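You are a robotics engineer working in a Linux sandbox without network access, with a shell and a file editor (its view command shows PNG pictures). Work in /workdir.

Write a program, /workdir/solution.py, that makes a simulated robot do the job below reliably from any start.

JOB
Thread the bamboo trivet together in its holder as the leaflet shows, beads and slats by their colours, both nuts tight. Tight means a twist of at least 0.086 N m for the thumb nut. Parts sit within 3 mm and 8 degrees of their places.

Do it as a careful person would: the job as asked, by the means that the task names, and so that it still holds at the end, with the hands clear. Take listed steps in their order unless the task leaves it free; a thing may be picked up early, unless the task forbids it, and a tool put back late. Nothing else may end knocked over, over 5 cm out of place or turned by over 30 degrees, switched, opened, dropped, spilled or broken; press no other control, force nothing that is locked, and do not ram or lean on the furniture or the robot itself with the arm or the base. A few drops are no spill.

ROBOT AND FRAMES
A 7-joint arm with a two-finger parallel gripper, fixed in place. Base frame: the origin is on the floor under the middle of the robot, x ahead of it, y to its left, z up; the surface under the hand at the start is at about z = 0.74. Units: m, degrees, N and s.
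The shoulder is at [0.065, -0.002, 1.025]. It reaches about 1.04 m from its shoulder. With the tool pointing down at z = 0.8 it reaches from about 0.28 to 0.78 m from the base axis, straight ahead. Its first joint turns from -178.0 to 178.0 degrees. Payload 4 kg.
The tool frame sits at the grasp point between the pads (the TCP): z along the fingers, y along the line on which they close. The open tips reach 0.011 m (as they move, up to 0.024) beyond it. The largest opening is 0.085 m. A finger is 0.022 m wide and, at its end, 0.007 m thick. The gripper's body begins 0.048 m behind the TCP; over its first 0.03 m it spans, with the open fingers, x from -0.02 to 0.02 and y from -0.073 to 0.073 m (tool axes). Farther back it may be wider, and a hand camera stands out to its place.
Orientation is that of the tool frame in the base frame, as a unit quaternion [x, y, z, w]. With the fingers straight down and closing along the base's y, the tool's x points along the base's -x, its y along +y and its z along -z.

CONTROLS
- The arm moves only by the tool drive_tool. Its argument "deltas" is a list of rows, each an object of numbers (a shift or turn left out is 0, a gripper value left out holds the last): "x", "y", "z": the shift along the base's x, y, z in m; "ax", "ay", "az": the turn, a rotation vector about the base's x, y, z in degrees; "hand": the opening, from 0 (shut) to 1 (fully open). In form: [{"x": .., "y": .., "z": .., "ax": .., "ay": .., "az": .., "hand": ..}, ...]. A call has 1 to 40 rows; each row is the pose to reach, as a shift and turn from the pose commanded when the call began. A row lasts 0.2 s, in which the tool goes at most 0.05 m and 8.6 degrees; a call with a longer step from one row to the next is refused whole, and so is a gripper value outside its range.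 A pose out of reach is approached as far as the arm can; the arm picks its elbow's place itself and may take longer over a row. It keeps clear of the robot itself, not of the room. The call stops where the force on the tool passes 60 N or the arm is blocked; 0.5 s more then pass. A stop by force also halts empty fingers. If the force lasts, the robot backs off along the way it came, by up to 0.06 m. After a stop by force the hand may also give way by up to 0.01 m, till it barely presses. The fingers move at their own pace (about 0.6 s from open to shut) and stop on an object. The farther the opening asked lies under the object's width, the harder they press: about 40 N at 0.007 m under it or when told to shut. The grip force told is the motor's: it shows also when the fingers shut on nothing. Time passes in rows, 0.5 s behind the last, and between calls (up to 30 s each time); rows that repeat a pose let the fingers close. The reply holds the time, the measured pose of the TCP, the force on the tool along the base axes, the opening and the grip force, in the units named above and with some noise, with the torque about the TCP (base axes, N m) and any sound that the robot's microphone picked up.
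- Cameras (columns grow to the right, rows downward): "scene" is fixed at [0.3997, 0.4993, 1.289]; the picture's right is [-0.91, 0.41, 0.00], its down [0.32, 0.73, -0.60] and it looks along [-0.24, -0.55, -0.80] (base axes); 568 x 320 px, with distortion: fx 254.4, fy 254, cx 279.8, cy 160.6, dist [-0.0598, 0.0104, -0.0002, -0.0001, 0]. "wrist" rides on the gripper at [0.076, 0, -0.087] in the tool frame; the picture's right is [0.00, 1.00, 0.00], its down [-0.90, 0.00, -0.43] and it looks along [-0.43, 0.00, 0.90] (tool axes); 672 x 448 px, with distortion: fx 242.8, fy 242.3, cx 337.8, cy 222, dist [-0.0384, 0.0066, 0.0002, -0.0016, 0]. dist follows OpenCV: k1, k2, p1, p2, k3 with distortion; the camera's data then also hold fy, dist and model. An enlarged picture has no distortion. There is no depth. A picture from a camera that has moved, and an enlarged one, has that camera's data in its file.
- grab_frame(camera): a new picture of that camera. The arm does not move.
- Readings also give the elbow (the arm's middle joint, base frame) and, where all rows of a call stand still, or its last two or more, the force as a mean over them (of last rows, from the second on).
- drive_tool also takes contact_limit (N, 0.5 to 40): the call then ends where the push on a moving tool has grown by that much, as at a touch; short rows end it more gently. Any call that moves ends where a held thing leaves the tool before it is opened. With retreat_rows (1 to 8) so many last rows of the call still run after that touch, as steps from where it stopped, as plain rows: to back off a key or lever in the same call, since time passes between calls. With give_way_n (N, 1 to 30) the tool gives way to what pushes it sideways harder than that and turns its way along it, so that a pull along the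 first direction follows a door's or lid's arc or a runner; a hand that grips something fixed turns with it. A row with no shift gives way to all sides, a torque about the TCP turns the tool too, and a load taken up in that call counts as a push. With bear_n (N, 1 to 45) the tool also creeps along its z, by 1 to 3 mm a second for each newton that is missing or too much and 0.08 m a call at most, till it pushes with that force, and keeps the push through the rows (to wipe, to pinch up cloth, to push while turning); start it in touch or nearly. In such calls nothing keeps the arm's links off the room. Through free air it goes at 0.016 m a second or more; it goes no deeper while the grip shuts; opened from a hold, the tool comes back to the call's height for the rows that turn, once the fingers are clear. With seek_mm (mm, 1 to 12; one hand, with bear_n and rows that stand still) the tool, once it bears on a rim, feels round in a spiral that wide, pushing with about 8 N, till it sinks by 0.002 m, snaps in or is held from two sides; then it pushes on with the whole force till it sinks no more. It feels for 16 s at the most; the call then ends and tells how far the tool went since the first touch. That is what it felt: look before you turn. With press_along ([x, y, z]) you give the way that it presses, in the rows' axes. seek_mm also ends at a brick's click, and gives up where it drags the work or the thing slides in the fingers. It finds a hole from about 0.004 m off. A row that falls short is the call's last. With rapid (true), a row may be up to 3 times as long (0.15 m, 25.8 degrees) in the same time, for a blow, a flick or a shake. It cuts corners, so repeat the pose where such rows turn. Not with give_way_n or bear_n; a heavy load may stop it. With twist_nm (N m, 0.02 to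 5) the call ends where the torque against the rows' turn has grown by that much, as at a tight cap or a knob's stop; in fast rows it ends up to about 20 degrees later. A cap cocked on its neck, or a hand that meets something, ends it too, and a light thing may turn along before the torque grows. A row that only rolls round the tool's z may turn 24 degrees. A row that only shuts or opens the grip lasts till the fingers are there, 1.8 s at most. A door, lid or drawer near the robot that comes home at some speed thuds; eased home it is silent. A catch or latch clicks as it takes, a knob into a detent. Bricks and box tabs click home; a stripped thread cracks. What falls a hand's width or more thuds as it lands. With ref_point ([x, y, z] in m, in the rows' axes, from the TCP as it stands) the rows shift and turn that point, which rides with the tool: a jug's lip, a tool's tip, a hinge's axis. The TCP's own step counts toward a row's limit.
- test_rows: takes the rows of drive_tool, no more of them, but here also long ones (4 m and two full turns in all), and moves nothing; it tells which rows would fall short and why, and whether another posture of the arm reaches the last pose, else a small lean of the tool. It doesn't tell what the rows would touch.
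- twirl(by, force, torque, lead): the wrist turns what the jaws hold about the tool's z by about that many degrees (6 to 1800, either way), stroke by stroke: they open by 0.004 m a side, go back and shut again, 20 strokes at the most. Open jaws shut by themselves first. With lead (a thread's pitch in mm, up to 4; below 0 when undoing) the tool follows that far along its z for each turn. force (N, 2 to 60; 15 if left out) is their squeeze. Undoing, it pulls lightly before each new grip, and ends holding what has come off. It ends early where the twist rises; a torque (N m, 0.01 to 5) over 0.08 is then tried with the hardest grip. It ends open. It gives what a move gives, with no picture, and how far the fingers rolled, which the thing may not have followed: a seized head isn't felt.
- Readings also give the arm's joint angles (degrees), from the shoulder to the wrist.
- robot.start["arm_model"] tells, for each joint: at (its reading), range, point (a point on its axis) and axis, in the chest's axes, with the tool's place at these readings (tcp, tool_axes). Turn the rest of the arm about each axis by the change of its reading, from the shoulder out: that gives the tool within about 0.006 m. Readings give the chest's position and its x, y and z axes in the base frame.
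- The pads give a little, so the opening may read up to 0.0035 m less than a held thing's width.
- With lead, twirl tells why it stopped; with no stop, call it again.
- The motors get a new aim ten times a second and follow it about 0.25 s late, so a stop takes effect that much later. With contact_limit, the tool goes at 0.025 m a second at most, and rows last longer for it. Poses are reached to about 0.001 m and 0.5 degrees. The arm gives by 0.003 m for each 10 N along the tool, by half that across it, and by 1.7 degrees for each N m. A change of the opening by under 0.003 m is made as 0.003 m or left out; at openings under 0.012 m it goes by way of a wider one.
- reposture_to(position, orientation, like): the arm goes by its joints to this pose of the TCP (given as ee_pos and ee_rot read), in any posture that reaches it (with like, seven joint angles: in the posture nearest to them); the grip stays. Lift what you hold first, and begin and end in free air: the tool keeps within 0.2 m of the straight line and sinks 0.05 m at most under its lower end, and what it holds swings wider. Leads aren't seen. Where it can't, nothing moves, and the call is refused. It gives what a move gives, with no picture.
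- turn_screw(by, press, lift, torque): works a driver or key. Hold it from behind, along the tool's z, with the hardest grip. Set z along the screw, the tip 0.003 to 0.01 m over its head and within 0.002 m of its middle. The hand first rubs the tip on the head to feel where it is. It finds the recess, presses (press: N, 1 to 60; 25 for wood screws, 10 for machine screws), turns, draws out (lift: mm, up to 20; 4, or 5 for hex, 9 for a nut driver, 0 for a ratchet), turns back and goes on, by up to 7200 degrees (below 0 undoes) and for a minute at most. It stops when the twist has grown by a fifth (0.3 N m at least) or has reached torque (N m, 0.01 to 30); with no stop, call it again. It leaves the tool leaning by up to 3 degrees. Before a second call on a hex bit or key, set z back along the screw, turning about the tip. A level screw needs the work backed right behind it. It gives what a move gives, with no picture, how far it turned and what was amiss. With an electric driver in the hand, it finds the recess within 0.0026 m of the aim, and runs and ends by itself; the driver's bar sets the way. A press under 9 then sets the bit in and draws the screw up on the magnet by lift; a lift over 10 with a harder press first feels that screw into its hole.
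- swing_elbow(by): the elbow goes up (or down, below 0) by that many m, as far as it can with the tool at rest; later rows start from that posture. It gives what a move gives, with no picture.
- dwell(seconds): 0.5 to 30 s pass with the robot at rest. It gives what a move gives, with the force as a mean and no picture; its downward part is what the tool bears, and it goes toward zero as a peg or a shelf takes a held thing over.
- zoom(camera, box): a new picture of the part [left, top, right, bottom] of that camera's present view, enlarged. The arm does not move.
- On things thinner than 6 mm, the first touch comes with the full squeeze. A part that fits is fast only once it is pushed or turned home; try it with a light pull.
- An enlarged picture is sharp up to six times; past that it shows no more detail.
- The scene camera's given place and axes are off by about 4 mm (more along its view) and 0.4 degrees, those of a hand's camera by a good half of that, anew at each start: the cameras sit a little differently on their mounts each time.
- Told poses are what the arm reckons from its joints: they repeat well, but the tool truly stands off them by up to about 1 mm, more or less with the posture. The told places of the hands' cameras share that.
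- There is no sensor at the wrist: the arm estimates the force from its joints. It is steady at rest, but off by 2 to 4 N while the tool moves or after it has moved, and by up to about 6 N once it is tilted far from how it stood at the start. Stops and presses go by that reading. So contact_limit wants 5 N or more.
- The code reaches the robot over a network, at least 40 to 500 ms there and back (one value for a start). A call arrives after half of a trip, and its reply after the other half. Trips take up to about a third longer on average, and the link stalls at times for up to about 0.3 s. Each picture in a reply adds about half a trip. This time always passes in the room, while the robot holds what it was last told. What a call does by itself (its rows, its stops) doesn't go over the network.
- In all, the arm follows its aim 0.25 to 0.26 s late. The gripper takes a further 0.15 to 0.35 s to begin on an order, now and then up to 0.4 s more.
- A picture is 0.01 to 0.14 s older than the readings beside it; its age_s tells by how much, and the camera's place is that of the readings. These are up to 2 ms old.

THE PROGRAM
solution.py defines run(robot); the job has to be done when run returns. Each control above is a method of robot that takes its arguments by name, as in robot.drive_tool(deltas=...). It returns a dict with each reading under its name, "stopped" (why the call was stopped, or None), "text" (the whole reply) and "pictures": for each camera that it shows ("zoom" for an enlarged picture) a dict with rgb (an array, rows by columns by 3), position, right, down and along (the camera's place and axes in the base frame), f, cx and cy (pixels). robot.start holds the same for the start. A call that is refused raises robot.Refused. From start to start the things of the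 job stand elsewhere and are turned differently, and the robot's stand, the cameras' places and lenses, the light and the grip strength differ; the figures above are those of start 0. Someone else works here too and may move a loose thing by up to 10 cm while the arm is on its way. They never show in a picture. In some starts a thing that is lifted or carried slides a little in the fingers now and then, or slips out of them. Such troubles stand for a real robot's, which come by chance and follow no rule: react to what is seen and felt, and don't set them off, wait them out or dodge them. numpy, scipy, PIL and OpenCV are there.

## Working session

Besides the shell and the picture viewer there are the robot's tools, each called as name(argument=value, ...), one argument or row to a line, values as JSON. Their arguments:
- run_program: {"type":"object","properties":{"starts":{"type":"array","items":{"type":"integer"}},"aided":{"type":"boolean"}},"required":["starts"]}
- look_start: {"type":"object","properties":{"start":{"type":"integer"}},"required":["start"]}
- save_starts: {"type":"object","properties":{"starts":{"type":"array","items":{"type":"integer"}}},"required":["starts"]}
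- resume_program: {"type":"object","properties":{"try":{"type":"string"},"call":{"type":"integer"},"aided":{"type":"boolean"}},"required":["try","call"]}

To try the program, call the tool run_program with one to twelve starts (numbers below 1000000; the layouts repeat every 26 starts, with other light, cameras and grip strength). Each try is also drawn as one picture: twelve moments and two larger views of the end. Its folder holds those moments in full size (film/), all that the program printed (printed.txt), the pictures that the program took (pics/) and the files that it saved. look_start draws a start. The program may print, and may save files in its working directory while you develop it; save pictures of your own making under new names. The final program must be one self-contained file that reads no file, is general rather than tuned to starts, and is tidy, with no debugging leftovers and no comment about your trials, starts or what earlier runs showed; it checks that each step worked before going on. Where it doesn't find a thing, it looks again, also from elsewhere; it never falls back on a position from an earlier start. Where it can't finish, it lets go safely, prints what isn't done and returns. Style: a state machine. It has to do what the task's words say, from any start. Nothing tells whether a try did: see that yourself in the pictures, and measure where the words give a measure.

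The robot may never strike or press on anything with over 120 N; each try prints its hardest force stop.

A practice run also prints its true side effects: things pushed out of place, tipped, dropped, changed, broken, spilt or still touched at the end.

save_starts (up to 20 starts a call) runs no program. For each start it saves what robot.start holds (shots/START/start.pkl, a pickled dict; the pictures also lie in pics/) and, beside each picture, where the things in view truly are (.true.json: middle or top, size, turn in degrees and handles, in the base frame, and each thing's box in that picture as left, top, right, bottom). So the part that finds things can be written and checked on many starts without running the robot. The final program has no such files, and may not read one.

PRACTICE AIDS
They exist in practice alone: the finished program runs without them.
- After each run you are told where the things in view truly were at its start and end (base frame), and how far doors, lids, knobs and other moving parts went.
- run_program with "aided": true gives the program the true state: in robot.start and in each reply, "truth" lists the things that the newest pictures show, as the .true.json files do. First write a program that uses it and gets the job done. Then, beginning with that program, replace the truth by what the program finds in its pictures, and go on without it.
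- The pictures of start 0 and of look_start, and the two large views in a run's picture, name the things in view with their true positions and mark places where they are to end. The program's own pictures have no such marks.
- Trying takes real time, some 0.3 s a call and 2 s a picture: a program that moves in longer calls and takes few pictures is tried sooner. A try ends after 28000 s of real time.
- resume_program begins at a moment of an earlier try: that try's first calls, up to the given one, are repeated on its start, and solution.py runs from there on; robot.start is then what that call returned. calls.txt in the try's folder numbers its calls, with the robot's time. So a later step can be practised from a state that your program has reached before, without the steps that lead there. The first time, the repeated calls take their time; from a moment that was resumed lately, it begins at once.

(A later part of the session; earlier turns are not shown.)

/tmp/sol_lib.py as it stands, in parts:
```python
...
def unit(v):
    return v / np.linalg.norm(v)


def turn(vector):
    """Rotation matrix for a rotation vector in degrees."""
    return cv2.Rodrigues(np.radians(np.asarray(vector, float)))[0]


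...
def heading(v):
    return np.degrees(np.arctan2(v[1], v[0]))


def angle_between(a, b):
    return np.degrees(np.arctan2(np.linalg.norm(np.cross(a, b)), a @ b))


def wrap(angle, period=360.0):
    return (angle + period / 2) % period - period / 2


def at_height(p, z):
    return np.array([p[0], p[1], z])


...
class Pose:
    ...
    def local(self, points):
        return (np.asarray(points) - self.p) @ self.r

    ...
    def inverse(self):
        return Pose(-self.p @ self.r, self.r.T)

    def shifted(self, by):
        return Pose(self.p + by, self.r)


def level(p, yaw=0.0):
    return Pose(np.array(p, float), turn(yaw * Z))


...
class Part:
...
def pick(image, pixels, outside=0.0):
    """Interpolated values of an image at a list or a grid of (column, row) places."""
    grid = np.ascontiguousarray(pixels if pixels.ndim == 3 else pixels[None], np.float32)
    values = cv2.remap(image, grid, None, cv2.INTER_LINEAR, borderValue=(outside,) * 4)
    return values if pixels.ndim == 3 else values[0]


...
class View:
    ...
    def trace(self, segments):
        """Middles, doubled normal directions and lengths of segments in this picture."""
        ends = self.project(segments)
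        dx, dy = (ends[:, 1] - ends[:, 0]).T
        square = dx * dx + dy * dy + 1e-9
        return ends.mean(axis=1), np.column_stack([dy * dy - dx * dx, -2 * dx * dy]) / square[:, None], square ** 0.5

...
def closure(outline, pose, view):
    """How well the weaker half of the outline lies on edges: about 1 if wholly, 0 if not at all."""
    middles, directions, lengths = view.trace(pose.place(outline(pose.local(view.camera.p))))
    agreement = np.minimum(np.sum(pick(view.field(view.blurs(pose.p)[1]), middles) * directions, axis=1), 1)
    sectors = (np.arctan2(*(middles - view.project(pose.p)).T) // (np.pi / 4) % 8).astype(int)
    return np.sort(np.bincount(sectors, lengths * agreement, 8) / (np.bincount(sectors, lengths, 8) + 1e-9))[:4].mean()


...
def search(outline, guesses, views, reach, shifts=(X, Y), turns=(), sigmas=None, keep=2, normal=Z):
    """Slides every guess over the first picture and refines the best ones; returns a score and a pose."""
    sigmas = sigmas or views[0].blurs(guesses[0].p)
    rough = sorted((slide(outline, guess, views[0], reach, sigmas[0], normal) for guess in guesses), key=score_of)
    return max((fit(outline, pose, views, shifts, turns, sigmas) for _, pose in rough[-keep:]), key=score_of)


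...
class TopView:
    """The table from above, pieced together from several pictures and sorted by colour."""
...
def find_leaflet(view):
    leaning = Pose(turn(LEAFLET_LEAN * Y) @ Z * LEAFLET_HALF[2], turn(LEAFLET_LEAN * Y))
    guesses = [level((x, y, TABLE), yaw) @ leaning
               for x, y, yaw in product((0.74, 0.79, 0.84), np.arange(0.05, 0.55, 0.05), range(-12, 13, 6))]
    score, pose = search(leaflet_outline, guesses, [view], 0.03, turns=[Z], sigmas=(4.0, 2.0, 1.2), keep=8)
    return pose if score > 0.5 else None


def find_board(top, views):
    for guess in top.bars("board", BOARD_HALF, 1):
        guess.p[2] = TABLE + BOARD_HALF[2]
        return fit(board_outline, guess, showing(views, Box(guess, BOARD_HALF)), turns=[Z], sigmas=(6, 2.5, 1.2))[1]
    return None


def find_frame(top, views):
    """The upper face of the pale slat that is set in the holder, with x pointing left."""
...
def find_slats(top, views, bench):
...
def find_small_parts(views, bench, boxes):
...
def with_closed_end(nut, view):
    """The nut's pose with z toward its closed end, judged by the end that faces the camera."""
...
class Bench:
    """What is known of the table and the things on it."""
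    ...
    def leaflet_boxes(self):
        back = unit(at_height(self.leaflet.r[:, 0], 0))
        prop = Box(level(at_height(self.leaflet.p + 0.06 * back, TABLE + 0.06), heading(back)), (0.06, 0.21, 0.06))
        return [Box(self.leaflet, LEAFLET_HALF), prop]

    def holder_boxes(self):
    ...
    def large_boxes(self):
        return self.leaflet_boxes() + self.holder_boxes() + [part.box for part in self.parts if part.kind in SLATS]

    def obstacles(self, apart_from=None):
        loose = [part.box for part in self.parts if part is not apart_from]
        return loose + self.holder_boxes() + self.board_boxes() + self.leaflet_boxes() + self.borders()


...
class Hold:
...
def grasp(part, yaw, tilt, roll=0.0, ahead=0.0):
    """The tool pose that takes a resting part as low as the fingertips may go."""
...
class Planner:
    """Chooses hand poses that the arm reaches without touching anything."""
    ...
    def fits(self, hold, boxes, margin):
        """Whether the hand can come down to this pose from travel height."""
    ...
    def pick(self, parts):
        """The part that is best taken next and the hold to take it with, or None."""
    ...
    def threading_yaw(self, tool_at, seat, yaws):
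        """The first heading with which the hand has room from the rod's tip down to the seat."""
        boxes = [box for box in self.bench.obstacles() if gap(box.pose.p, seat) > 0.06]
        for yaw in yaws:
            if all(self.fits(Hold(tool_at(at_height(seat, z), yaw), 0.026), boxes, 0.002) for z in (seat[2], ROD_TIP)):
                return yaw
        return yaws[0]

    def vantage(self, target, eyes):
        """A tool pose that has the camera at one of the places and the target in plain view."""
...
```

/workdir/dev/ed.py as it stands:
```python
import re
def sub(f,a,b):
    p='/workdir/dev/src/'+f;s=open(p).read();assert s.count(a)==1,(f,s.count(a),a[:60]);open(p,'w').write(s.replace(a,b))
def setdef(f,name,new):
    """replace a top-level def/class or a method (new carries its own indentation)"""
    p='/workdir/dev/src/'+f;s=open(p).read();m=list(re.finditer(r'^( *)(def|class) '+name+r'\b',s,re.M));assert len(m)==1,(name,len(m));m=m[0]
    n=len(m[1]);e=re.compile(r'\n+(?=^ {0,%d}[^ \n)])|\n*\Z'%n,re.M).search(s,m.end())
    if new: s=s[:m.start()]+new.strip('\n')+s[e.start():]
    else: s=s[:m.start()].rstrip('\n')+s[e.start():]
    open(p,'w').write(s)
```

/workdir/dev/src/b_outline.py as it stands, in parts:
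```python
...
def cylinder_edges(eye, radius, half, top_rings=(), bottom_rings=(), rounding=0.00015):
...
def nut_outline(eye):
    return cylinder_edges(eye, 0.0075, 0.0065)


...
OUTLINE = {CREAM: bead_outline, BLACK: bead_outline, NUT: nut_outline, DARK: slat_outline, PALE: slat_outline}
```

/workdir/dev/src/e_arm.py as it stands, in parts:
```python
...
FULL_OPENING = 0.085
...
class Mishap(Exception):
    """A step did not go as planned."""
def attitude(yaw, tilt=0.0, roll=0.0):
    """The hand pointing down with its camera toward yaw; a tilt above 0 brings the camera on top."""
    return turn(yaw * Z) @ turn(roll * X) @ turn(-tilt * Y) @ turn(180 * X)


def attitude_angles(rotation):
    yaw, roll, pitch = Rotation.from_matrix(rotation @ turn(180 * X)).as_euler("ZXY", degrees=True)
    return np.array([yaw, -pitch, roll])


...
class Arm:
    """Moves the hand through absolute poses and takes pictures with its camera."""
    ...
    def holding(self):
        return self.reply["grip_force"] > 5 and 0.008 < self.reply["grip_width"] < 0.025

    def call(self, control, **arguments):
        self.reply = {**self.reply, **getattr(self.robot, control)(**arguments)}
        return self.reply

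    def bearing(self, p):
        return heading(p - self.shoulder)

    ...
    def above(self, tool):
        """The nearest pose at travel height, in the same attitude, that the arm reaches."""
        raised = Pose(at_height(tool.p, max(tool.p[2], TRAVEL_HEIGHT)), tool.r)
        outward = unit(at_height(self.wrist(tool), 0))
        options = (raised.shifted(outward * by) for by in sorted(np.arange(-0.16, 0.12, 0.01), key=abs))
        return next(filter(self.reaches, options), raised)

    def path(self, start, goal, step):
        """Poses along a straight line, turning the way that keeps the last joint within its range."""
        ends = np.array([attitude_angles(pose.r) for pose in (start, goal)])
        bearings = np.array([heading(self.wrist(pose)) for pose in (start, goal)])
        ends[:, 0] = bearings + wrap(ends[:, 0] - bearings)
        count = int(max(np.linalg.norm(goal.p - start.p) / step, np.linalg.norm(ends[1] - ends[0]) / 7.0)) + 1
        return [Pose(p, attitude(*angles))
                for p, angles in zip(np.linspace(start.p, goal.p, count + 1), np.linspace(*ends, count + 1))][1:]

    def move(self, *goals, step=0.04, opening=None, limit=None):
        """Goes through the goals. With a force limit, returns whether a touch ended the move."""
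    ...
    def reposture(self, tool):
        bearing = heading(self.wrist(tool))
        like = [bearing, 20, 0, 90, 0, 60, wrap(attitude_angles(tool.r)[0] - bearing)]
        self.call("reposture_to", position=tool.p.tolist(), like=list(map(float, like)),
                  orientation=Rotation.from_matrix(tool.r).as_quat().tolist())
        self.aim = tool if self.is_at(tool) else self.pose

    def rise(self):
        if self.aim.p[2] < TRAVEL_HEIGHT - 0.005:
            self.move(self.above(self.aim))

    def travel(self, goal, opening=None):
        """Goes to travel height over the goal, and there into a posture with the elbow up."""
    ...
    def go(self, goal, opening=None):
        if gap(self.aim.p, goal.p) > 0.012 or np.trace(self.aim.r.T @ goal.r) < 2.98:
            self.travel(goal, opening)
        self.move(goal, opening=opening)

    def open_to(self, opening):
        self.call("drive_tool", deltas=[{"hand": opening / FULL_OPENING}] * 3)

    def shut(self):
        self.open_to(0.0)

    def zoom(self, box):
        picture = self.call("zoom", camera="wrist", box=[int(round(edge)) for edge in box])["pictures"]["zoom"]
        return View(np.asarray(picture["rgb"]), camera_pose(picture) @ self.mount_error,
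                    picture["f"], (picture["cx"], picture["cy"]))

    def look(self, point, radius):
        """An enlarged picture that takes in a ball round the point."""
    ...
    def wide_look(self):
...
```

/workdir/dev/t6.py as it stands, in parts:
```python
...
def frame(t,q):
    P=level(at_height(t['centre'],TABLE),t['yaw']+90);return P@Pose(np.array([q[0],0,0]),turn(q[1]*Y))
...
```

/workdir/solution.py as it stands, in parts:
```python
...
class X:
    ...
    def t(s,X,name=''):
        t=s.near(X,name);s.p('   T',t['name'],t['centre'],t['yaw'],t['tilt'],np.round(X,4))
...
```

```bash
cd /workdir/dev; python3 - <<'EOF'
from ed import *
sub('b_outline.py','cylinder_edges(eye, 0.0075, 0.0065)','cylinder_edges(eye, 0.0075, 0.0065, rounding=0.00025)')
sub('e_arm.py','''        ends[:, 0] = bearings + wrap(ends[:, 0] - bearings)
''','''        short_way = wrap(ends[1, 0] - ends[0, 0])
        ends[:, 0] = ends[0, 0] + (0, short_way) if abs(short_way) < 40 else bearings + wrap(ends[:, 0] - bearings)
''')
EOF
cat > src/g_job.py <<'EOF'
# -------------------------------------------------------------------------- the state machine

STATIONS = ((0.48, 0.14, 5), (0.66, 0.14, 25), (0.66, -0.40, 25), (0.48, -0.40, 5))   # camera's x, y; tilt
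STATION_SHIFTS = ((0.0, 0.0), (-0.05, 0.06), (0.05, -0.06), (-0.08, -0.12), (0.02, 0.14))
SURVEY_HEIGHT = TABLE + 0.45
TILES = [(u, v, u + 207, v + 138) for u in (141, 327) for v in (0, 120)]
PADS_BOX = (192, 200, 480, 392)

LOWEST_RELEASE = {**dict.fromkeys(BEADS, ROD_TIP - 0.1105), **dict.fromkeys(SLATS, ROD_TIP - 0.071)}
PITCH = 0.0008
THREAD_TURNS = 2160
TWIST, LEAST_TWIST = 0.13, 0.10    # both over the 0.086 N m that count as tight
SETBACKS_PER_PART = 12


class State(Enum):
    CALIBRATE = auto()
    SURVEY = auto()
    CHOOSE = auto()
    EXAMINE = auto()
    APPROACH = auto()
    GRIP = auto()
    PARK = auto()
    ALIGN = auto()
    THREAD = auto()
    SET_NUT = auto()
    TIGHTEN = auto()
    CHECK = auto()
    RECOVER = auto()
    RETIRE = auto()
    END = auto()


class Assembly:
    """Each state has a method of its name, which returns the next state."""

    def __init__(self, robot):
        self.robot = robot
        self.arm, self.bench = Arm(robot), Bench()
        self.planner = Planner(self.arm, self.bench)
        self.todo = [(kind, side) for kind in LEAFLET_STEPS for side in ((0,) if kind in SLATS else (-1, 1))]
        self.surveys = self.setbacks = self.approaches = 0
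        self.part = None           # the loose part that is being fetched
        self.hold = None           # how it is to be taken
        self.grip = None           # its pose in the tool frame, once it is held
        self.line = None           # its pose in line with the rods, at the height of their tips

    def run(self):
        state = State.CALIBRATE
        while state is not State.END:
            dbg('STATE', state.name, self.todo[:1])  #D
            try:
                state = getattr(self, state.name.lower())()
            except (Mishap, self.robot.Refused) as trouble:
                print(f"{state.name.lower()}: {trouble}")
                dbg('MISHAP', trouble)  #D
                self.setbacks += 1
                if state is State.RETIRE:
                    state = State.END
                else:
                    state = State.RECOVER if self.setbacks < SETBACKS_PER_PART else State.RETIRE
        missing = ", ".join(kind for kind, _ in self.todo)
        print(f"Not done: {missing}." if missing else "The trivet is threaded and both nuts are tight.")

    @property
    def kind(self):
        return self.todo[0][0]

    @property
    def seat(self):
        """Where the middle of the present part is to end."""
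        on_frame = self.bench.frame.place(self.todo[0][1] * ROD_OFFSET * X)
        return at_height(on_frame, self.bench.stack_top + HALF[self.kind][2])

    def tool_at(self, p, yaw):
        """The tool pose that has the held part upright at this place."""
        return level(p, yaw) @ self.grip.inverse()

    def on_line(self, underside, turned=0.0):
        """The tool pose that has the held part in line with the rods, its underside at this height."""
        middle = at_height(self.line.p, underside + HALF[self.kind][2])
        return self.tool_at(middle, heading(self.line.r[:, 0]) + turned)

    def underside(self):
        return (self.arm.pose @ self.grip).p[2] - HALF[self.kind][2]

    def expect_held(self):
        if not self.arm.holding:
            raise Mishap(f"the {self.kind} is not in the fingers")

    # ---- looking round

    def station(self, x, y, tilt, yaw=0.0):
        dx, dy = STATION_SHIFTS[self.surveys % len(STATION_SHIFTS)]
        rotation = attitude(yaw, tilt)
        return Pose(np.array([x + dx, y + dy, SURVEY_HEIGHT]) - rotation @ self.arm.mount.p, rotation)

    def calibrate(self):
        """Learns how the camera sits on its mount from where it sees the open finger pads."""
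        self.arm.reposture(self.station(*STATIONS[0]))
        results = []
        for station in STATIONS:
            self.arm.travel(self.station(*station), FULL_OPENING)
            view, tool = self.arm.zoom(PADS_BOX), self.arm.pose
            sight = unit(tool.p - view.camera.p)
            guesses = [tool.shifted(depth * sight) for depth in np.linspace(-0.012, 0.012, 25)]
            score, seen = search(pads_outline, guesses, [view], 0.009, np.eye(3), [sight], (2.0, 1.2), 3, view.camera.r[:, 2])
            results.append((score, view.camera.inverse() @ tool @ seen.inverse() @ view.camera))
            dbg('pads', score, results[-1][1].p * 1000)  #D
            if score > 0.85:
                break
        self.arm.mount_error = max(results, key=score_of)[1]
        return State.SURVEY

    def survey(self):
        """Maps the leaflet, the board, the holder and all loose parts, each time from other places."""
        bench, views = self.bench, []
        self.arm.travel(self.station(0.60, 0.14, 52, 15), FULL_OPENING)
        bench.leaflet = find_leaflet(self.arm.wide_look()) or bench.leaflet
        for station in STATIONS:
            self.arm.travel(self.station(*station))
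            views += [self.arm.zoom(tile) for tile in TILES]
        self.surveys += 1
        if not bench.leaflet:
            raise Mishap("the leaflet was not found")
        bench.frame = bench.frame or find_frame(TopView(views, bench.leaflet_boxes()), views)
        if not bench.frame:
            raise Mishap("the holder was not found")
        top = TopView(views, bench.leaflet_boxes() + bench.holder_boxes())
        bench.board = find_board(top, views) or bench.board
        if not bench.board:
            raise Mishap("the bead board was not found")
        bench.parts = find_slats(top, views, bench)
        bench.parts += find_small_parts(views, bench, bench.large_boxes())
        dbg('frame', bench.frame.p, heading(bench.frame.r[:, 0]), *bench.parts)  #D
        return State.CHOOSE

    def look_closely(self):
        """Renews what is known of the small parts round the present one; returns the picture."""
        place = self.part.pose.p
        view = self.arm.look(place, 0.038)
        seen = find_small_parts([view], self.bench, self.bench.large_boxes())
        self.bench.parts = seen + [
            part for part in self.bench.parts if part is not self.part
            and all(gap(part.pose.p, new.pose.p) > 0.011 for new in seen)]
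        self.part = next((part for part in seen if part.kind == self.kind and gap(part.pose.p, place) < 0.011), None)
        dbg('close', *seen)  #D
        return view

    def look_again(self):
        """Measures the present part once more; returns whether it still lies as it did."""
        part = self.part
        view = self.arm.look(part.pose.p, HALF[part.kind][0] + 0.025)
        guesses = [Pose(part.pose.p, turn(yaw * Z) @ part.pose.r) for yaw in np.linspace(-6, 6, 13)]
        part.score, part.pose = search(OUTLINE[part.kind], guesses, [view], 0.009, turns=[Z])
        dbg('again', part)  #D
        return part.score > 0.45

    # ---- fetching a part

    def choose(self):
        self.approaches += 1
        if self.approaches > 3 * SETBACKS_PER_PART:
            return State.RETIRE
        choice = self.planner.pick([part for part in self.bench.parts if part.kind == self.kind])
        if not choice:
            raise Mishap(f"no {self.kind} was found within reach")
        self.part, self.hold = choice
        dbg('chosen', self.part, attitude_angles(self.hold.tool.r), self.hold.opening)  #D
        return State.EXAMINE if self.kind not in SLATS and self.part.turns_needed == 1 else State.APPROACH

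    def replan(self):
        """Plans the hold anew for the part as it was last seen; returns whether there is one."""
        choice = self.planner.pick([self.part])
        if choice:
            self.hold = choice[1]
        return bool(choice)

    def examine(self):
        """Looks slantwise at the end of a lying bead or nut, to be sure which way it points."""
        middle, axis = self.part.pose.p, self.part.pose.r[:, 2]
        eyes = [middle + 0.13 * turn(side * Z) @ axis + 0.2 * Z for side in (0, 180, 35, -35, 145, -145)]
        self.arm.go(self.planner.vantage(middle, eyes), 0.04)
        view = self.look_closely()
        if not self.part:
            return State.CHOOSE
        if self.kind == NUT:
            if abs(self.part.pose.r[:, 2] @ unit(view.camera.p - middle)) < 0.3:
                return State.CHOOSE
            self.part.pose = with_closed_end(self.part.pose, view)
        return State.APPROACH if self.replan() else State.CHOOSE

    def approach(self):
        """Hovers over the part and measures it from there, till the hand is in place to go down."""
        for _ in range(3):
            self.arm.go(self.hold.hover, self.hold.opening)
            before, planned = self.part.pose, self.hold
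            if self.kind in SLATS or self.part.turns_needed == 1:
                if not self.look_again():
                    raise Mishap(f"the {self.kind} is no longer where it was")
            else:
                sure = self.part.score > 0.5
                view = self.look_closely()
                if not self.part or self.part.turns_needed == 1:
                    return State.SURVEY if sure and not self.part else State.CHOOSE
                if self.kind == NUT:
                    self.part.pose = with_closed_end(self.part.pose, view)
            self.hold = Hold(self.part.pose @ before.inverse() @ planned.tool, planned.opening)
            if not self.planner.fits(self.hold, self.bench.obstacles(apart_from=self.part), 0.0005) and not self.replan():
                return State.CHOOSE
            if gap(self.hold.tool.p, planned.tool.p) < 0.008 and np.trace(self.hold.tool.r.T @ planned.tool.r) > 2.98:
                return State.GRIP
        return State.CHOOSE

    def take(self):
        arm, hold, part = self.arm, self.hold, self.part
        arm.move(hold.tool.shifted(0.022 * Z))
        if arm.move(hold.tool, step=0.005, limit=8):
            if arm.pose.p[2] > hold.tool.p[2] + 0.003:
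                raise Mishap(f"the fingers met something beside the {self.kind}")
            arm.move(arm.aim.shifted(0.0015 * Z))
        arm.shut()
        self.bench.parts = [other for other in self.bench.parts if other is not part]
        self.expect_held()
        yaw, tilt, _ = attitude_angles(hold.tool.r)
        rotation = attitude(yaw, tilt).T @ (part.pose.r if part.turns_needed else turn(yaw * Z))
        self.grip = Pose(arm.pose.local(part.pose.p) * (1, 0, 1), rotation)
        arm.move(hold.hover, step=0.015)
        self.expect_held()
        return State.ALIGN if not part.turns_needed and self.held_well() else State.PARK

    def held_well(self):
        """Whether the part sits in the fingers as it must for threading."""
        ideal = grasp(Part(self.kind, level((0, 0, 0))), 0, WORKING_TILT[self.kind]).inverse()
        slack, slant = (0.008, 3) if self.kind in SLATS else (0.004, 5) if self.kind == NUT else (0.005, 8)
        return np.linalg.norm(self.grip.p - ideal.p) < slack and angle_between(self.grip.r[:, 2], ideal.r[:, 2]) < slant

    def measure_grip(self):
        """Finds the held part in the fingers; returns whether it was made out."""
        self.expect_held()
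        expected = self.arm.pose @ self.grip
        outline = held_bead_outline if self.kind in BEADS else OUTLINE[self.kind]
        view, tool = self.arm.look(expected.p, 1.6 * HALF[self.kind][0]), self.arm.pose
        hinge, sight = tool.r[:, 1], unit(expected.p - view.camera.p)
        guesses = [Pose(expected.p + depth * sight, turn(slant * hinge) @ expected.r)
                   for slant in range(-24, 25, 3) for depth in (-0.004, 0.0, 0.004)]
        score, pose = search(outline, guesses, [view], 0.008, np.eye(3), [hinge], keep=4, normal=sight)
        dbg('held', score, tool.local(pose.p) * 1000, angle_between(pose.r[:, 2], expected.r[:, 2]))  #D
        if self.kind in SLATS and pose.r[2, 2] > 0.9:
            views = [self.arm.look(pose.place((side * 0.062, 0, 0.010)), 0.02) for side in (1, -1)]
            score, pose = fit(outline, pose, views, np.eye(3), [hinge, Z], (6.0, 3.0, 1.5))
            dbg('held', score, tool.local(pose.p) * 1000, angle_between(pose.r[:, 2], expected.r[:, 2]))  #D
        if score > 0.4:
            self.grip = tool.inverse() @ pose
        return score > 0.4

    def park(self):
        """Sets the held part down on a free spot, turned so that it can be taken better."""
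        self.arm.rise()
        self.measure_grip()
        parking = self.planner.parking(self.kind, self.grip)
        if not parking:
            raise Mishap(f"no room to set the {self.kind} down")
        part, hold = parking
        dbg('parking', part, attitude_angles(hold.tool.r))  #D
        self.arm.go(hold.hover)
        self.expect_held()
        self.arm.move(hold.tool, step=0.004, limit=6)
        self.arm.open_to(hold.opening)
        self.arm.move(hold.hover, step=0.015)
        self.bench.parts.append(part)
        return State.CHOOSE

    # ---- putting it on

    def sight_rod(self, side, yaw, offsets):
        """Measures a rod's tip with the held part beside it, so that the camera's errors cancel."""
        tip = at_height(self.bench.frame.place(side * ROD_OFFSET * X), ROD_TIP)
        views = []
        for offset in offsets:
            self.arm.move(self.tool_at(level(tip, yaw).place((*offset, HALF[self.kind][2] + 0.012)), yaw))
            views.append(self.arm.look(tip, 0.01))
        score, pose = search(rod_outline, [level(tip)], views, 0.007, np.eye(3)[:1 + len(views)])
        dbg('rod', score, (pose.p - tip) * 1000)  #D
        if score < 0.4:
            raise Mishap("the rod's tip was not made out")
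        return pose.p

    def align(self):
        """Brings the part to the rods and measures both with the hand in the same attitude."""
        along = heading(self.bench.frame.r[:, 0])
        if self.kind in SLATS:
            yaw = along - 180
        elif self.kind == NUT:
            yaw = along - 70
        else:
            yaw = self.planner.threading_yaw(self.tool_at, self.seat, along - 90 + np.array([0, -15, 15, -30, 30]))
        self.arm.travel(self.tool_at(self.seat, yaw))
        if not (self.measure_grip() and self.held_well()):
            return State.PARK
        if self.kind in SLATS:
            left, right = (self.sight_rod(side, yaw, [(-ROD_OFFSET, -0.018)]) for side in (1, -1))
            self.line = level((left + right) / 2, heading(right - left))
        else:
            offsets = [(-0.014, 0.024), (-0.014, -0.024)] if self.kind == NUT else [(-0.019, 0.0)]
            self.line = level(self.sight_rod(self.todo[0][1], yaw, offsets), yaw)
        return State.SET_NUT if self.kind == NUT else State.THREAD

    def rod_in_hole(self):
        """How far the rod's tip stands off the middle of the hole that is nearest the camera."""
        hole = (self.arm.pose @ self.grip).place(ROD_OFFSET * X * (self.kind in SLATS))
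        view = self.arm.look(hole, 0.01)
        outline = held_bead_outline if self.kind in BEADS else slat_outline
        part = search(outline, [self.arm.pose @ self.grip], [view], 0.002)[1]
        hole = at_height(part.place(ROD_OFFSET * X * (self.kind in SLATS)), ROD_TIP)
        score, tip = search(rod_outline, [level(hole)], [view], 0.0015)
        dbg('in hole', score, (tip.p - hole) * 1000)  #D
        return tip.p - hole

    def thread(self):
        """Feeds the part over the tips and past the step below the thread, and lets it down."""
        arm = self.arm
        arm.move(self.on_line(ROD_TIP + 0.012), self.on_line(ROD_TIP + 0.003), step=0.01)
        for attempt in range(8):
            if not arm.move(self.on_line(ROD_SHOULDER - 0.006), step=0.003, limit=7):
                break
            self.expect_held()
            dbg('caught', self.underside())  #D
            if self.underside() > ROD_SHOULDER + 0.006:
                raise Mishap(f"the {self.kind} met the rod's tip")
            self.line = self.line.shifted(0.8 * self.rod_in_hole())
            if self.kind in SLATS and attempt:
                pivot = level(ROD_OFFSET * X)
                self.line = self.line @ pivot @ level((0, 0, 0), 0.3 * attempt * (-1) ** attempt) @ pivot.inverse()
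            arm.move(self.on_line(ROD_SHOULDER + 0.003))
        else:
            raise Mishap(f"the {self.kind} catches on the rod")
        self.expect_held()
        release = self.on_line(self.bench.stack_top + 0.001)
        release.p[2] = max(release.p[2], LOWEST_RELEASE[self.kind])
        arm.move(release, step=0.006, limit=12)
        arm.open_to(0.026)
        arm.rise()
        return State.CHECK

    def set_nut(self):
        """Sets the nut on the rod's tip and gives it half a turn about its own axis."""
        arm, tip = self.arm, self.line.p[2]
        arm.move(self.on_line(tip + 0.012), self.on_line(tip + 0.003), step=0.01)
        touched = arm.move(self.on_line(tip - 0.007), step=0.002, limit=6)
        self.expect_held()
        start = self.underside()
        dbg('sunk', touched, (tip - start) * 1000)  #D
        if not touched or tip - start < 0.0013:
            raise Mishap("the nut did not sink onto the rod")
        arm.move(*(self.on_line(start - PITCH * angle / 360, -angle) for angle in range(20, 181, 20)))
        arm.open_to(0.023)
        return State.TIGHTEN

    def twirl(self, rolled, **arguments):
        """Centres the open fingers on the nut and turns it; returns how far, and whether the twist rose."""
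        height = self.seat[2] + 0.021 + PITCH * max(THREAD_TURNS - rolled, 0) / 360
        self.arm.move(Pose(at_height(self.line.p, height), attitude(attitude_angles(self.arm.aim.r)[0])))
        reply = self.arm.call("twirl", **arguments)
        self.arm.aim = self.arm.pose
        return abs(reply["fingers rolled"]), "torque asked" in (reply["stopped"] or "")

    def tighten(self):
        """Runs the nut down till a fresh grip meets the full twist at once."""
        rolled, tight = 180, False
        for _ in range(8):
            twist = TWIST if rolled < THREAD_TURNS + 700 else LEAST_TWIST
            angle, resisted = self.twirl(rolled, by=1800, torque=twist, lead=1000 * PITCH)
            rolled += angle
            tight = resisted and angle < 45
            if tight or rolled > 2 * THREAD_TURNS:
                break
        if tight and rolled < 0.7 * THREAD_TURNS:
            self.twirl(rolled, by=-min(rolled + 360, 1800), lead=-1000 * PITCH)
            raise Mishap("the nut jammed before it was down")
        self.arm.rise()
        self.arm.reposture(self.arm.above(Pose(self.arm.aim.p + 0.05 * Z, attitude(self.arm.bearing(self.seat)))))
        self.nut_tight = tight
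        return State.CHECK

    def check(self):
        """Looks from the side whether the part sits in its place."""
        kind, seat = self.kind, self.seat
        for sides in ((150, 120, 30), (-30, 30, 0)):
            eyes = [seat + 0.16 * turn(side * Z) @ X + rise * Z for rise in (0.2, 0.26, 0.32) for side in sides]
            self.arm.go(self.planner.vantage(seat, eyes), 0.04)
            view = self.arm.look(seat, HALF[kind][0] + 0.015)
            score, pose = search(OUTLINE[kind], [Pose(seat, self.bench.frame.r)], [view], 0.005)
            dbg('seat', score, closure(OUTLINE[kind], pose, view), (pose.p - seat) * 1000)  #D
            if score > 0.35:
                if self.todo.pop(0)[1] >= 0:
                    self.bench.stack_top += 2 * HALF[kind][2]
                self.setbacks = self.approaches = 0
                return State.CHOOSE if self.todo else State.RETIRE
        self.setbacks += 1
        print(f"check: the {kind} is not in its place")
        return State.SURVEY

    # ---- trouble, and the end

    def recover(self):
        """Draws the hand straight up and takes up the work where it now stands."""
        arm = self.arm
        arm.call("dwell", seconds=1)
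        if not arm.holding and arm.reply["grip_width"] < 0.02:
            arm.open_to(0.024)
        arm.move(arm.aim.shifted(HOVER * Z), step=0.01)
        arm.rise()
        if arm.holding:
            return State.PARK if self.part.turns_needed else State.ALIGN
        return State.CHECK if self.line and gap(arm.pose.p, self.seat) < 0.05 else State.SURVEY

    def retire(self):
        """Puts down whatever is held and takes the hand clear."""
        if self.arm.holding:
            self.park()
        self.arm.travel(self.station(*STATIONS[0]))
        return State.END


def run(robot):
    Assembly(robot).run()
EOF
sed -i 's/State.GRIP/State.TAKE/; s/    GRIP = auto()/    TAKE = auto()/' src/g_job.py
cat > src/z_dev.py <<'EOF'


import pickle, time
from PIL import Image
np.set_printoptions(precision=2, suppress=True, linewidth=200)
LOG = open('log.txt', 'w')
def fmt(a):
    if isinstance(a, Part): return f"<{a.kind} {np.round(a.pose.p*1000,1).tolist()} t{a.turns_needed} h{heading(a.pose.r[:, 2 if a.kind not in SLATS else 0]):.0f} s{a.score:.2f}>"
    return f'{a:.4g}' if isinstance(a, (float, np.floating)) else str(a)
def dbg(*a): print(*map(fmt, a), file=LOG, flush=True)
class Spy:
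    def __init__(s, robot): s.r = robot; s.start = robot.start; s.Refused = robot.Refused; s.n = 0; s.meta = {}; s.job = None
    def __getattr__(s, name):
        def f(**k):
            r = getattr(s.r, name)(**k); s.n += 1
            known = ('clock', 'ee_pos', 'ee_rot', 'wrist_force', 'mean force', 'torque', 'grip_width', 'grip_force', 'joint angles', 'elbow', 'joints allow', 'chest')
            if name in ('zoom', 'grab_frame'):
                p = list(r['pictures'].values())[-1]; n = f'p{s.n:03d}'; Image.fromarray(p['rgb']).save(n + '.jpg', quality=95, subsampling=0)
                s.meta[n] = dict(p, rgb=None, state={k: v for k, v in r.items() if k not in ('pictures', 'truth')}, truth=r.get('truth'))
                T = [t for t in r.get('truth') or [] if np.linalg.norm(np.array(t['centre']) - r['ee_pos']) < .075 and t['name'] in HALF]
                dbg(f'  #{s.n}', name, *[(t['name'], t['centre'], t['yaw'], t['tilt']) for t in T])
            else:
                e = attitude_angles(Rotation.from_quat(r['ee_rot']).as_matrix())
                dbg(f'  #{s.n}', r['clock'], name[:5], len(k.get('deltas', [])), np.round(np.array(r['ee_pos']) * 1000, 1).tolist(), e.round(1).tolist(), 'F', r['wrist_force'], 'w', r['grip_width'], r['grip_force'], 'q', [int(a) for a in r['joint angles']], *[l[:150] for l in r['text'].split('\n') if not l.startswith(known)])
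            return {k: v for k, v in r.items() if k != 'truth'}
        return f
def run(robot):
    spy = Spy(robot)
    try:
        if 'RESUME' in globals(): RESUME(spy)
        else:
            spy.job = Assembly(spy)
            if 'SETUP' in globals(): SETUP(spy.job)
            spy.job.run()
    finally:
        j = spy.job
        spy.meta['mount'] = (j.arm.mount_error.p, j.arm.mount_error.r)
        spy.meta['bench'] = [q and (q.p, q.r) for q in (j.bench.leaflet, j.bench.board, j.bench.frame)]
        pickle.dump(spy.meta, open('data.pkl', 'wb'))
EOF
cat > build.sh <<'EOF'
#!/bin/bash
# build.sh dev [extra.py] | final
cd /workdir/dev
if [ "$1" = final ]; then cat src/[a-h]_*.py | grep -v '#D$' > ../solution.py; else cat src/[a-h]_*.py src/z_dev.py $2 > ../solution.py; fi
python3 -m py_compile ../solution.py && rm -rf ../__pycache__; wc -l ../solution.py
EOF
chmod +x build.sh
cat > s1.py <<'EOF'
def SETUP(job): job.todo = job.todo[:3]
EOF
./build.sh dev s1.py
```

```text
1414 ../solution.py
```

run_program(
  starts=[9,0,17,6],
  aided=true,
)

```text
start 9: the program crashed; ended at 11 s after 3 calls; force stops 0; side effects: none; picture: runs/016_start9/film.png
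truly, at the start (base frame, m): cream bead middle [0.715, 0.125, 0.747], turned -68.0 degrees; cream bead middle [0.613, 0.011, 0.747], turned 37.0 degrees; dark slat middle [0.549, -0.409, 0.75], turned -82.0 degrees; black bead middle [0.59, 0.23, 0.755], turned 0.0 degrees; black bead middle [0.647, 0.09, 0.747], turned 55.0 degrees; pale slat middle [0.453, -0.397, 0.75], turned -89.0 degrees; cream bead middle [0.635, 0.23, 0.755], turned 0.0 degrees; cream bead middle [0.562, 0.11, 0.747], turned 155.0 degrees; dark slat middle [0.605, -0.387, 0.75], turned 85.0 degrees; black bead middle [0.48, 0.276, 0.747], turned 144.0 degrees; black bead middle [0.424, 0.008, 0.747], turned -152.0 degrees; pale slat middle [0.629, -0.184, 0.75], turned 116.0 degrees; thumb nut middle [0.5, 0.23, 0.754], turned 0.0 degrees; thumb nut middle [0.374, 0.117, 0.746], turned 18.0 degrees; bead board middle [0.59, 0.205, 0.747], turned -90.0 degrees; trivet frame middle [0.54, -0.175, 0.827], turned -90.0 degrees
truly, at the end (base frame, m): cream bead middle [0.613, 0.011, 0.747], turned 37.0 degrees; dark slat middle [0.549, -0.409, 0.75], turned -82.0 degrees; black bead middle [0.59, 0.23, 0.755], turned 0.0 degrees; black bead middle [0.647, 0.09, 0.747], turned 55.0 degrees; pale slat middle [0.453, -0.397, 0.75], turned -89.0 degrees; cream bead middle [0.635, 0.23, 0.755], turned 0.0 degrees; cream bead middle [0.562, 0.11, 0.747], turned 155.0 degrees; dark slat middle [0.605, -0.387, 0.75], turned 85.0 degrees; black bead middle [0.48, 0.276, 0.747], turned 144.0 degrees; black bead middle [0.424, 0.008, 0.747], turned -152.0 degrees; pale slat middle [0.629, -0.184, 0.75], turned 116.0 degrees; thumb nut middle [0.5, 0.23, 0.754], turned 0.0 degrees; thumb nut middle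 [0.374, 0.117, 0.746], turned 18.0 degrees; bead board middle [0.59, 0.205, 0.747], turned -90.0 degrees
Traceback (most recent call last):
  File "solution.py", line 1408, in run
    spy.job.run()
    ~~~~~~~~~~~^^
  File "solution.py", line 1000, in run
    state = getattr(self, state.name.lower())()
  File "solution.py", line 1051, in calibrate
    view, tool = self.arm.zoom(PADS_BOX), self.arm.pose
                 ~~~~~~~~~~~~~^^^^^^^^^^
  File "solution.py", line 766, in zoom
    picture = self.call("zoom", camera="wrist", box=[int(round(edge)) for edge in box])["pictures"]["zoom"]
              ~~~~~~~~~^^^^^^^^^^^^^^^^^^^^^^^^^^^^^^^^^^^^^^^^^^^^^^^^^^^^^^^^^^^^^^^^
  File "solution.py", line 665, in call
    self.reply = {**self.reply, **getattr(self.robot, control)(**arguments)}
                                  ~~~~~~~~~~~~~~~~~~~~~~~~~~~~^^^^^^^^^^^^^
  File "solution.py", line 1394, in f
    T = [t for t in r.get('truth') or [] if np.linalg.norm(np.array(t['centre']) - r['ee_pos']) < .075 and t['name'] in HALF]
                                                                                   ~^^^^^^^^^^
KeyError: 'ee_pos'

start 0: the program crashed; ended at 9 s after 3 calls; force stops 0; side effects: none; picture: runs/016_start0/film.png
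truly, at the start (base frame, m): cream bead middle [0.741, 0.215, 0.747], turned 143.0 degrees; cream bead middle [0.743, 0.009, 0.747], turned -37.0 degrees; dark slat middle [0.541, -0.372, 0.75], turned -104.0 degrees; black bead middle [0.571, 0.273, 0.746], turned -6.0 degrees; black bead middle [0.586, 0.046, 0.747], turned -147.0 degrees; pale slat middle [0.45, -0.285, 0.75], turned -109.0 degrees; cream bead middle [0.51, 0.326, 0.747], turned 146.0 degrees; cream bead middle [0.631, 0.134, 0.746], turned 3.0 degrees; dark slat middle [0.68, -0.484, 0.75], turned -101.0 degrees; black bead middle [0.545, 0.23, 0.755], turned 0.0 degrees; black bead middle [0.653, -0.013, 0.747], turned 75.0 degrees; pale slat middle [0.761, -0.357, 0.75], turned 165.0 degrees; thumb nut middle [0.503, 0.215, 0.754], turned -119.0 degrees; thumb nut middle [0.473, 0.141, 0.748], turned 162.0 degrees
truly, at the end (base frame, m): cream bead middle [0.741, 0.215, 0.747], turned 143.0 degrees; cream bead middle [0.743, 0.009, 0.747], turned -37.0 degrees; dark slat middle [0.541, -0.372, 0.75], turned -104.0 degrees; black bead middle [0.571, 0.273, 0.746], turned -6.0 degrees; black bead middle [0.586, 0.046, 0.747], turned -147.0 degrees; pale slat middle [0.45, -0.285, 0.75], turned -109.0 degrees; cream bead middle [0.51, 0.326, 0.747], turned 146.0 degrees; cream bead middle [0.631, 0.134, 0.746], turned 3.0 degrees; dark slat middle [0.68, -0.484, 0.75], turned -101.0 degrees; black bead middle [0.545, 0.23, 0.755], turned 0.0 degrees; black bead middle [0.653, -0.013, 0.747], turned 75.0 degrees; pale slat middle [0.761, -0.357, 0.75], turned 165.0 degrees; thumb nut middle [0.503, 0.215, 0.754], turned -119.0 degrees; thumb nut middle [0.473, 0.141, 0.748], turned 162.0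 degrees; bead board middle [0.59, 0.205, 0.747], turned -90.0 degrees
Traceback (most recent call last):
  File "solution.py", line 1408, in run
    spy.job.run()
    ~~~~~~~~~~~^^
  File "solution.py", line 1000, in run
    state = getattr(self, state.name.lower())()
  File "solution.py", line 1051, in calibrate
    view, tool = self.arm.zoom(PADS_BOX), self.arm.pose
                 ~~~~~~~~~~~~~^^^^^^^^^^
  File "solution.py", line 766, in zoom
    picture = self.call("zoom", camera="wrist", box=[int(round(edge)) for edge in box])["pictures"]["zoom"]
              ~~~~~~~~~^^^^^^^^^^^^^^^^^^^^^^^^^^^^^^^^^^^^^^^^^^^^^^^^^^^^^^^^^^^^^^^^
  File "solution.py", line 665, in call
    self.reply = {**self.reply, **getattr(self.robot, control)(**arguments)}
                                  ~~~~~~~~~~~~~~~~~~~~~~~~~~~~^^^^^^^^^^^^^
  File "solution.py", line 1394, in f
    T = [t for t in r.get('truth') or [] if np.linalg.norm(np.array(t['centre']) - r['ee_pos']) < .075 and t['name'] in HALF]
                                                                                   ~^^^^^^^^^^
KeyError: 'ee_pos'

start 17: the program crashed; ended at 12 s after 3 calls; force stops 0; side effects: none; picture: runs/016_start17/film.png
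truly, at the start (base frame, m): cream bead middle [0.769, 0.172, 0.746], turned -92.0 degrees; cream bead middle [0.79, -0.005, 0.747], turned -53.0 degrees; dark slat middle [0.546, -0.419, 0.75], turned -90.0 degrees; black bead middle [0.64, 0.18, 0.755], turned 0.0 degrees; black bead middle [0.648, 0.121, 0.755], turned -92.0 degrees; pale slat middle [0.37, -0.409, 0.75], turned -159.0 degrees; cream bead middle [0.659, 0.281, 0.747], turned -102.0 degrees; cream bead middle [0.752, 0.135, 0.755], turned -159.0 degrees; dark slat middle [0.635, -0.442, 0.75], turned -96.0 degrees; black bead middle [0.481, 0.214, 0.747], turned 25.0 degrees; black bead middle [0.615, 0.126, 0.755], turned -143.0 degrees; pale slat middle [0.739, -0.333, 0.75], turned -74.0 degrees; thumb nut middle [0.653, 0.235, 0.746], turned -58.0 degrees; thumb nut middle [0.457, -0.011, 0.746], turned -153.0 degrees; bead board middle [0.64, 0.155, 0.747], turned -90.0 degrees; trivet frame middle [0.59, -0.225, 0.827], turned -90.0 degrees
truly, at the end (base frame, m): dark slat middle [0.546, -0.419, 0.75], turned -90.0 degrees; black bead middle [0.64, 0.18, 0.755], turned 0.0 degrees; black bead middle [0.648, 0.121, 0.755], turned -92.0 degrees; pale slat middle [0.37, -0.409, 0.75], turned -159.0 degrees; cream bead middle [0.659, 0.281, 0.747], turned -102.0 degrees; dark slat middle [0.635, -0.442, 0.75], turned -96.0 degrees; black bead middle [0.481, 0.214, 0.747], turned 25.0 degrees; black bead middle [0.615, 0.126, 0.755], turned -143.0 degrees; pale slat middle [0.739, -0.333, 0.75], turned -74.0 degrees; thumb nut middle [0.653, 0.235, 0.746], turned -58.0 degrees; thumb nut middle [0.457, -0.011, 0.746], turned -153.0 degrees; bead board middle [0.64, 0.155, 0.747], turned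 -90.0 degrees
Traceback (most recent call last):
  File "solution.py", line 1408, in run
    spy.job.run()
    ~~~~~~~~~~~^^
  File "solution.py", line 1000, in run
    state = getattr(self, state.name.lower())()
  File "solution.py", line 1051, in calibrate
    view, tool = self.arm.zoom(PADS_BOX), self.arm.pose
                 ~~~~~~~~~~~~~^^^^^^^^^^
  File "solution.py", line 766, in zoom
    picture = self.call("zoom", camera="wrist", box=[int(round(edge)) for edge in box])["pictures"]["zoom"]
              ~~~~~~~~~^^^^^^^^^^^^^^^^^^^^^^^^^^^^^^^^^^^^^^^^^^^^^^^^^^^^^^^^^^^^^^^^
  File "solution.py", line 665, in call
    self.reply = {**self.reply, **getattr(self.robot, control)(**arguments)}
                                  ~~~~~~~~~~~~~~~~~~~~~~~~~~~~^^^^^^^^^^^^^
  File "solution.py", line 1394, in f
    T = [t for t in r.get('truth') or [] if np.linalg.norm(np.array(t['centre']) - r['ee_pos']) < .075 and t['name'] in HALF]
                                                                                   ~^^^^^^^^^^
KeyError: 'ee_pos'

start 6: the program crashed; ended at 10 s after 3 calls; force stops 0; side effects: none; picture: runs/016_start6/film.png
truly, at the start (base frame, m): cream bead middle [0.723, 0.146, 0.755], turned 52.0 degrees; dark slat middle [0.707, -0.544, 0.75], turned -97.0 degrees; black bead middle [0.601, 0.199, 0.755], turned 107.0 degrees; black bead middle [0.665, -0.043, 0.747], turned -97.0 degrees; pale slat middle [0.589, -0.488, 0.75], turned 82.0 degrees; cream bead middle [0.695, 0.188, 0.755], turned -53.0 degrees; cream bead middle [0.669, 0.101, 0.755], turned 112.0 degrees; dark slat middle [0.712, -0.309, 0.75], turned 175.0 degrees; black bead middle [0.567, 0.149, 0.755], turned -5.0 degrees; black bead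 middle [0.596, -0.099, 0.747], turned -25.0 degrees; pale slat middle [0.874, -0.463, 0.75], turned -20.0 degrees; thumb nut middle [0.425, -0.003, 0.746], turned 9.0 degrees; thumb nut middle [0.653, -0.12, 0.746], turned -11.0 degrees; bead board middle [0.621, 0.144, 0.747], turned -92.0 degrees; short divider middle [0.559, 0.565, 0.764], turned -90.0 degrees; short divider middle [0.595, 0.565, 0.764], turned -90.0 degrees
truly, at the end (base frame, m): dark slat middle [0.707, -0.544, 0.75], turned -97.0 degrees; black bead middle [0.601, 0.199, 0.755], turned 107.0 degrees; black bead middle [0.665, -0.043, 0.747], turned -97.0 degrees; pale slat middle [0.589, -0.488, 0.75], turned 82.0 degrees; cream bead middle [0.669, 0.101, 0.755], turned 112.0 degrees; dark slat middle [0.712, -0.309, 0.75], turned 175.0 degrees; black bead middle [0.567, 0.149, 0.755], turned -5.0 degrees; black bead middle [0.596, -0.099, 0.747], turned -25.0 degrees; pale slat middle [0.874, -0.463, 0.75], turned -20.0 degrees; thumb nut middle [0.425, -0.003, 0.746], turned 9.0 degrees; thumb nut middle [0.653, -0.12, 0.746], turned -11.0 degrees; bead board middle [0.621, 0.144, 0.747], turned -92.0 degrees
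Traceback (most recent call last):
  File "solution.py", line 1408, in run
    spy.job.run()
    ~~~~~~~~~~~^^
  File "solution.py", line 1000, in run
    state = getattr(self, state.name.lower())()
  File "solution.py", line 1051, in calibrate
    view, tool = self.arm.zoom(PADS_BOX), self.arm.pose
                 ~~~~~~~~~~~~~^^^^^^^^^^
  File "solution.py", line 766, in zoom
    picture = self.call("zoom", camera="wrist", box=[int(round(edge)) for edge in box])["pictures"]["zoom"]
              ~~~~~~~~~^^^^^^^^^^^^^^^^^^^^^^^^^^^^^^^^^^^^^^^^^^^^^^^^^^^^^^^^^^^^^^^^
  File "solution.py", line 665, in call
    self.reply = {**self.reply, **getattr(self.robot, control)(**arguments)}
                                  ~~~~~~~~~~~~~~~~~~~~~~~~~~~~^^^^^^^^^^^^^
  File "solution.py", line 1394, in f
    T = [t for t in r.get('truth') or [] if np.linalg.norm(np.array(t['centre']) - r['ee_pos']) < .075 and t['name'] in HALF]
                                                                                   ~^^^^^^^^^^
KeyError: 'ee_pos'
```

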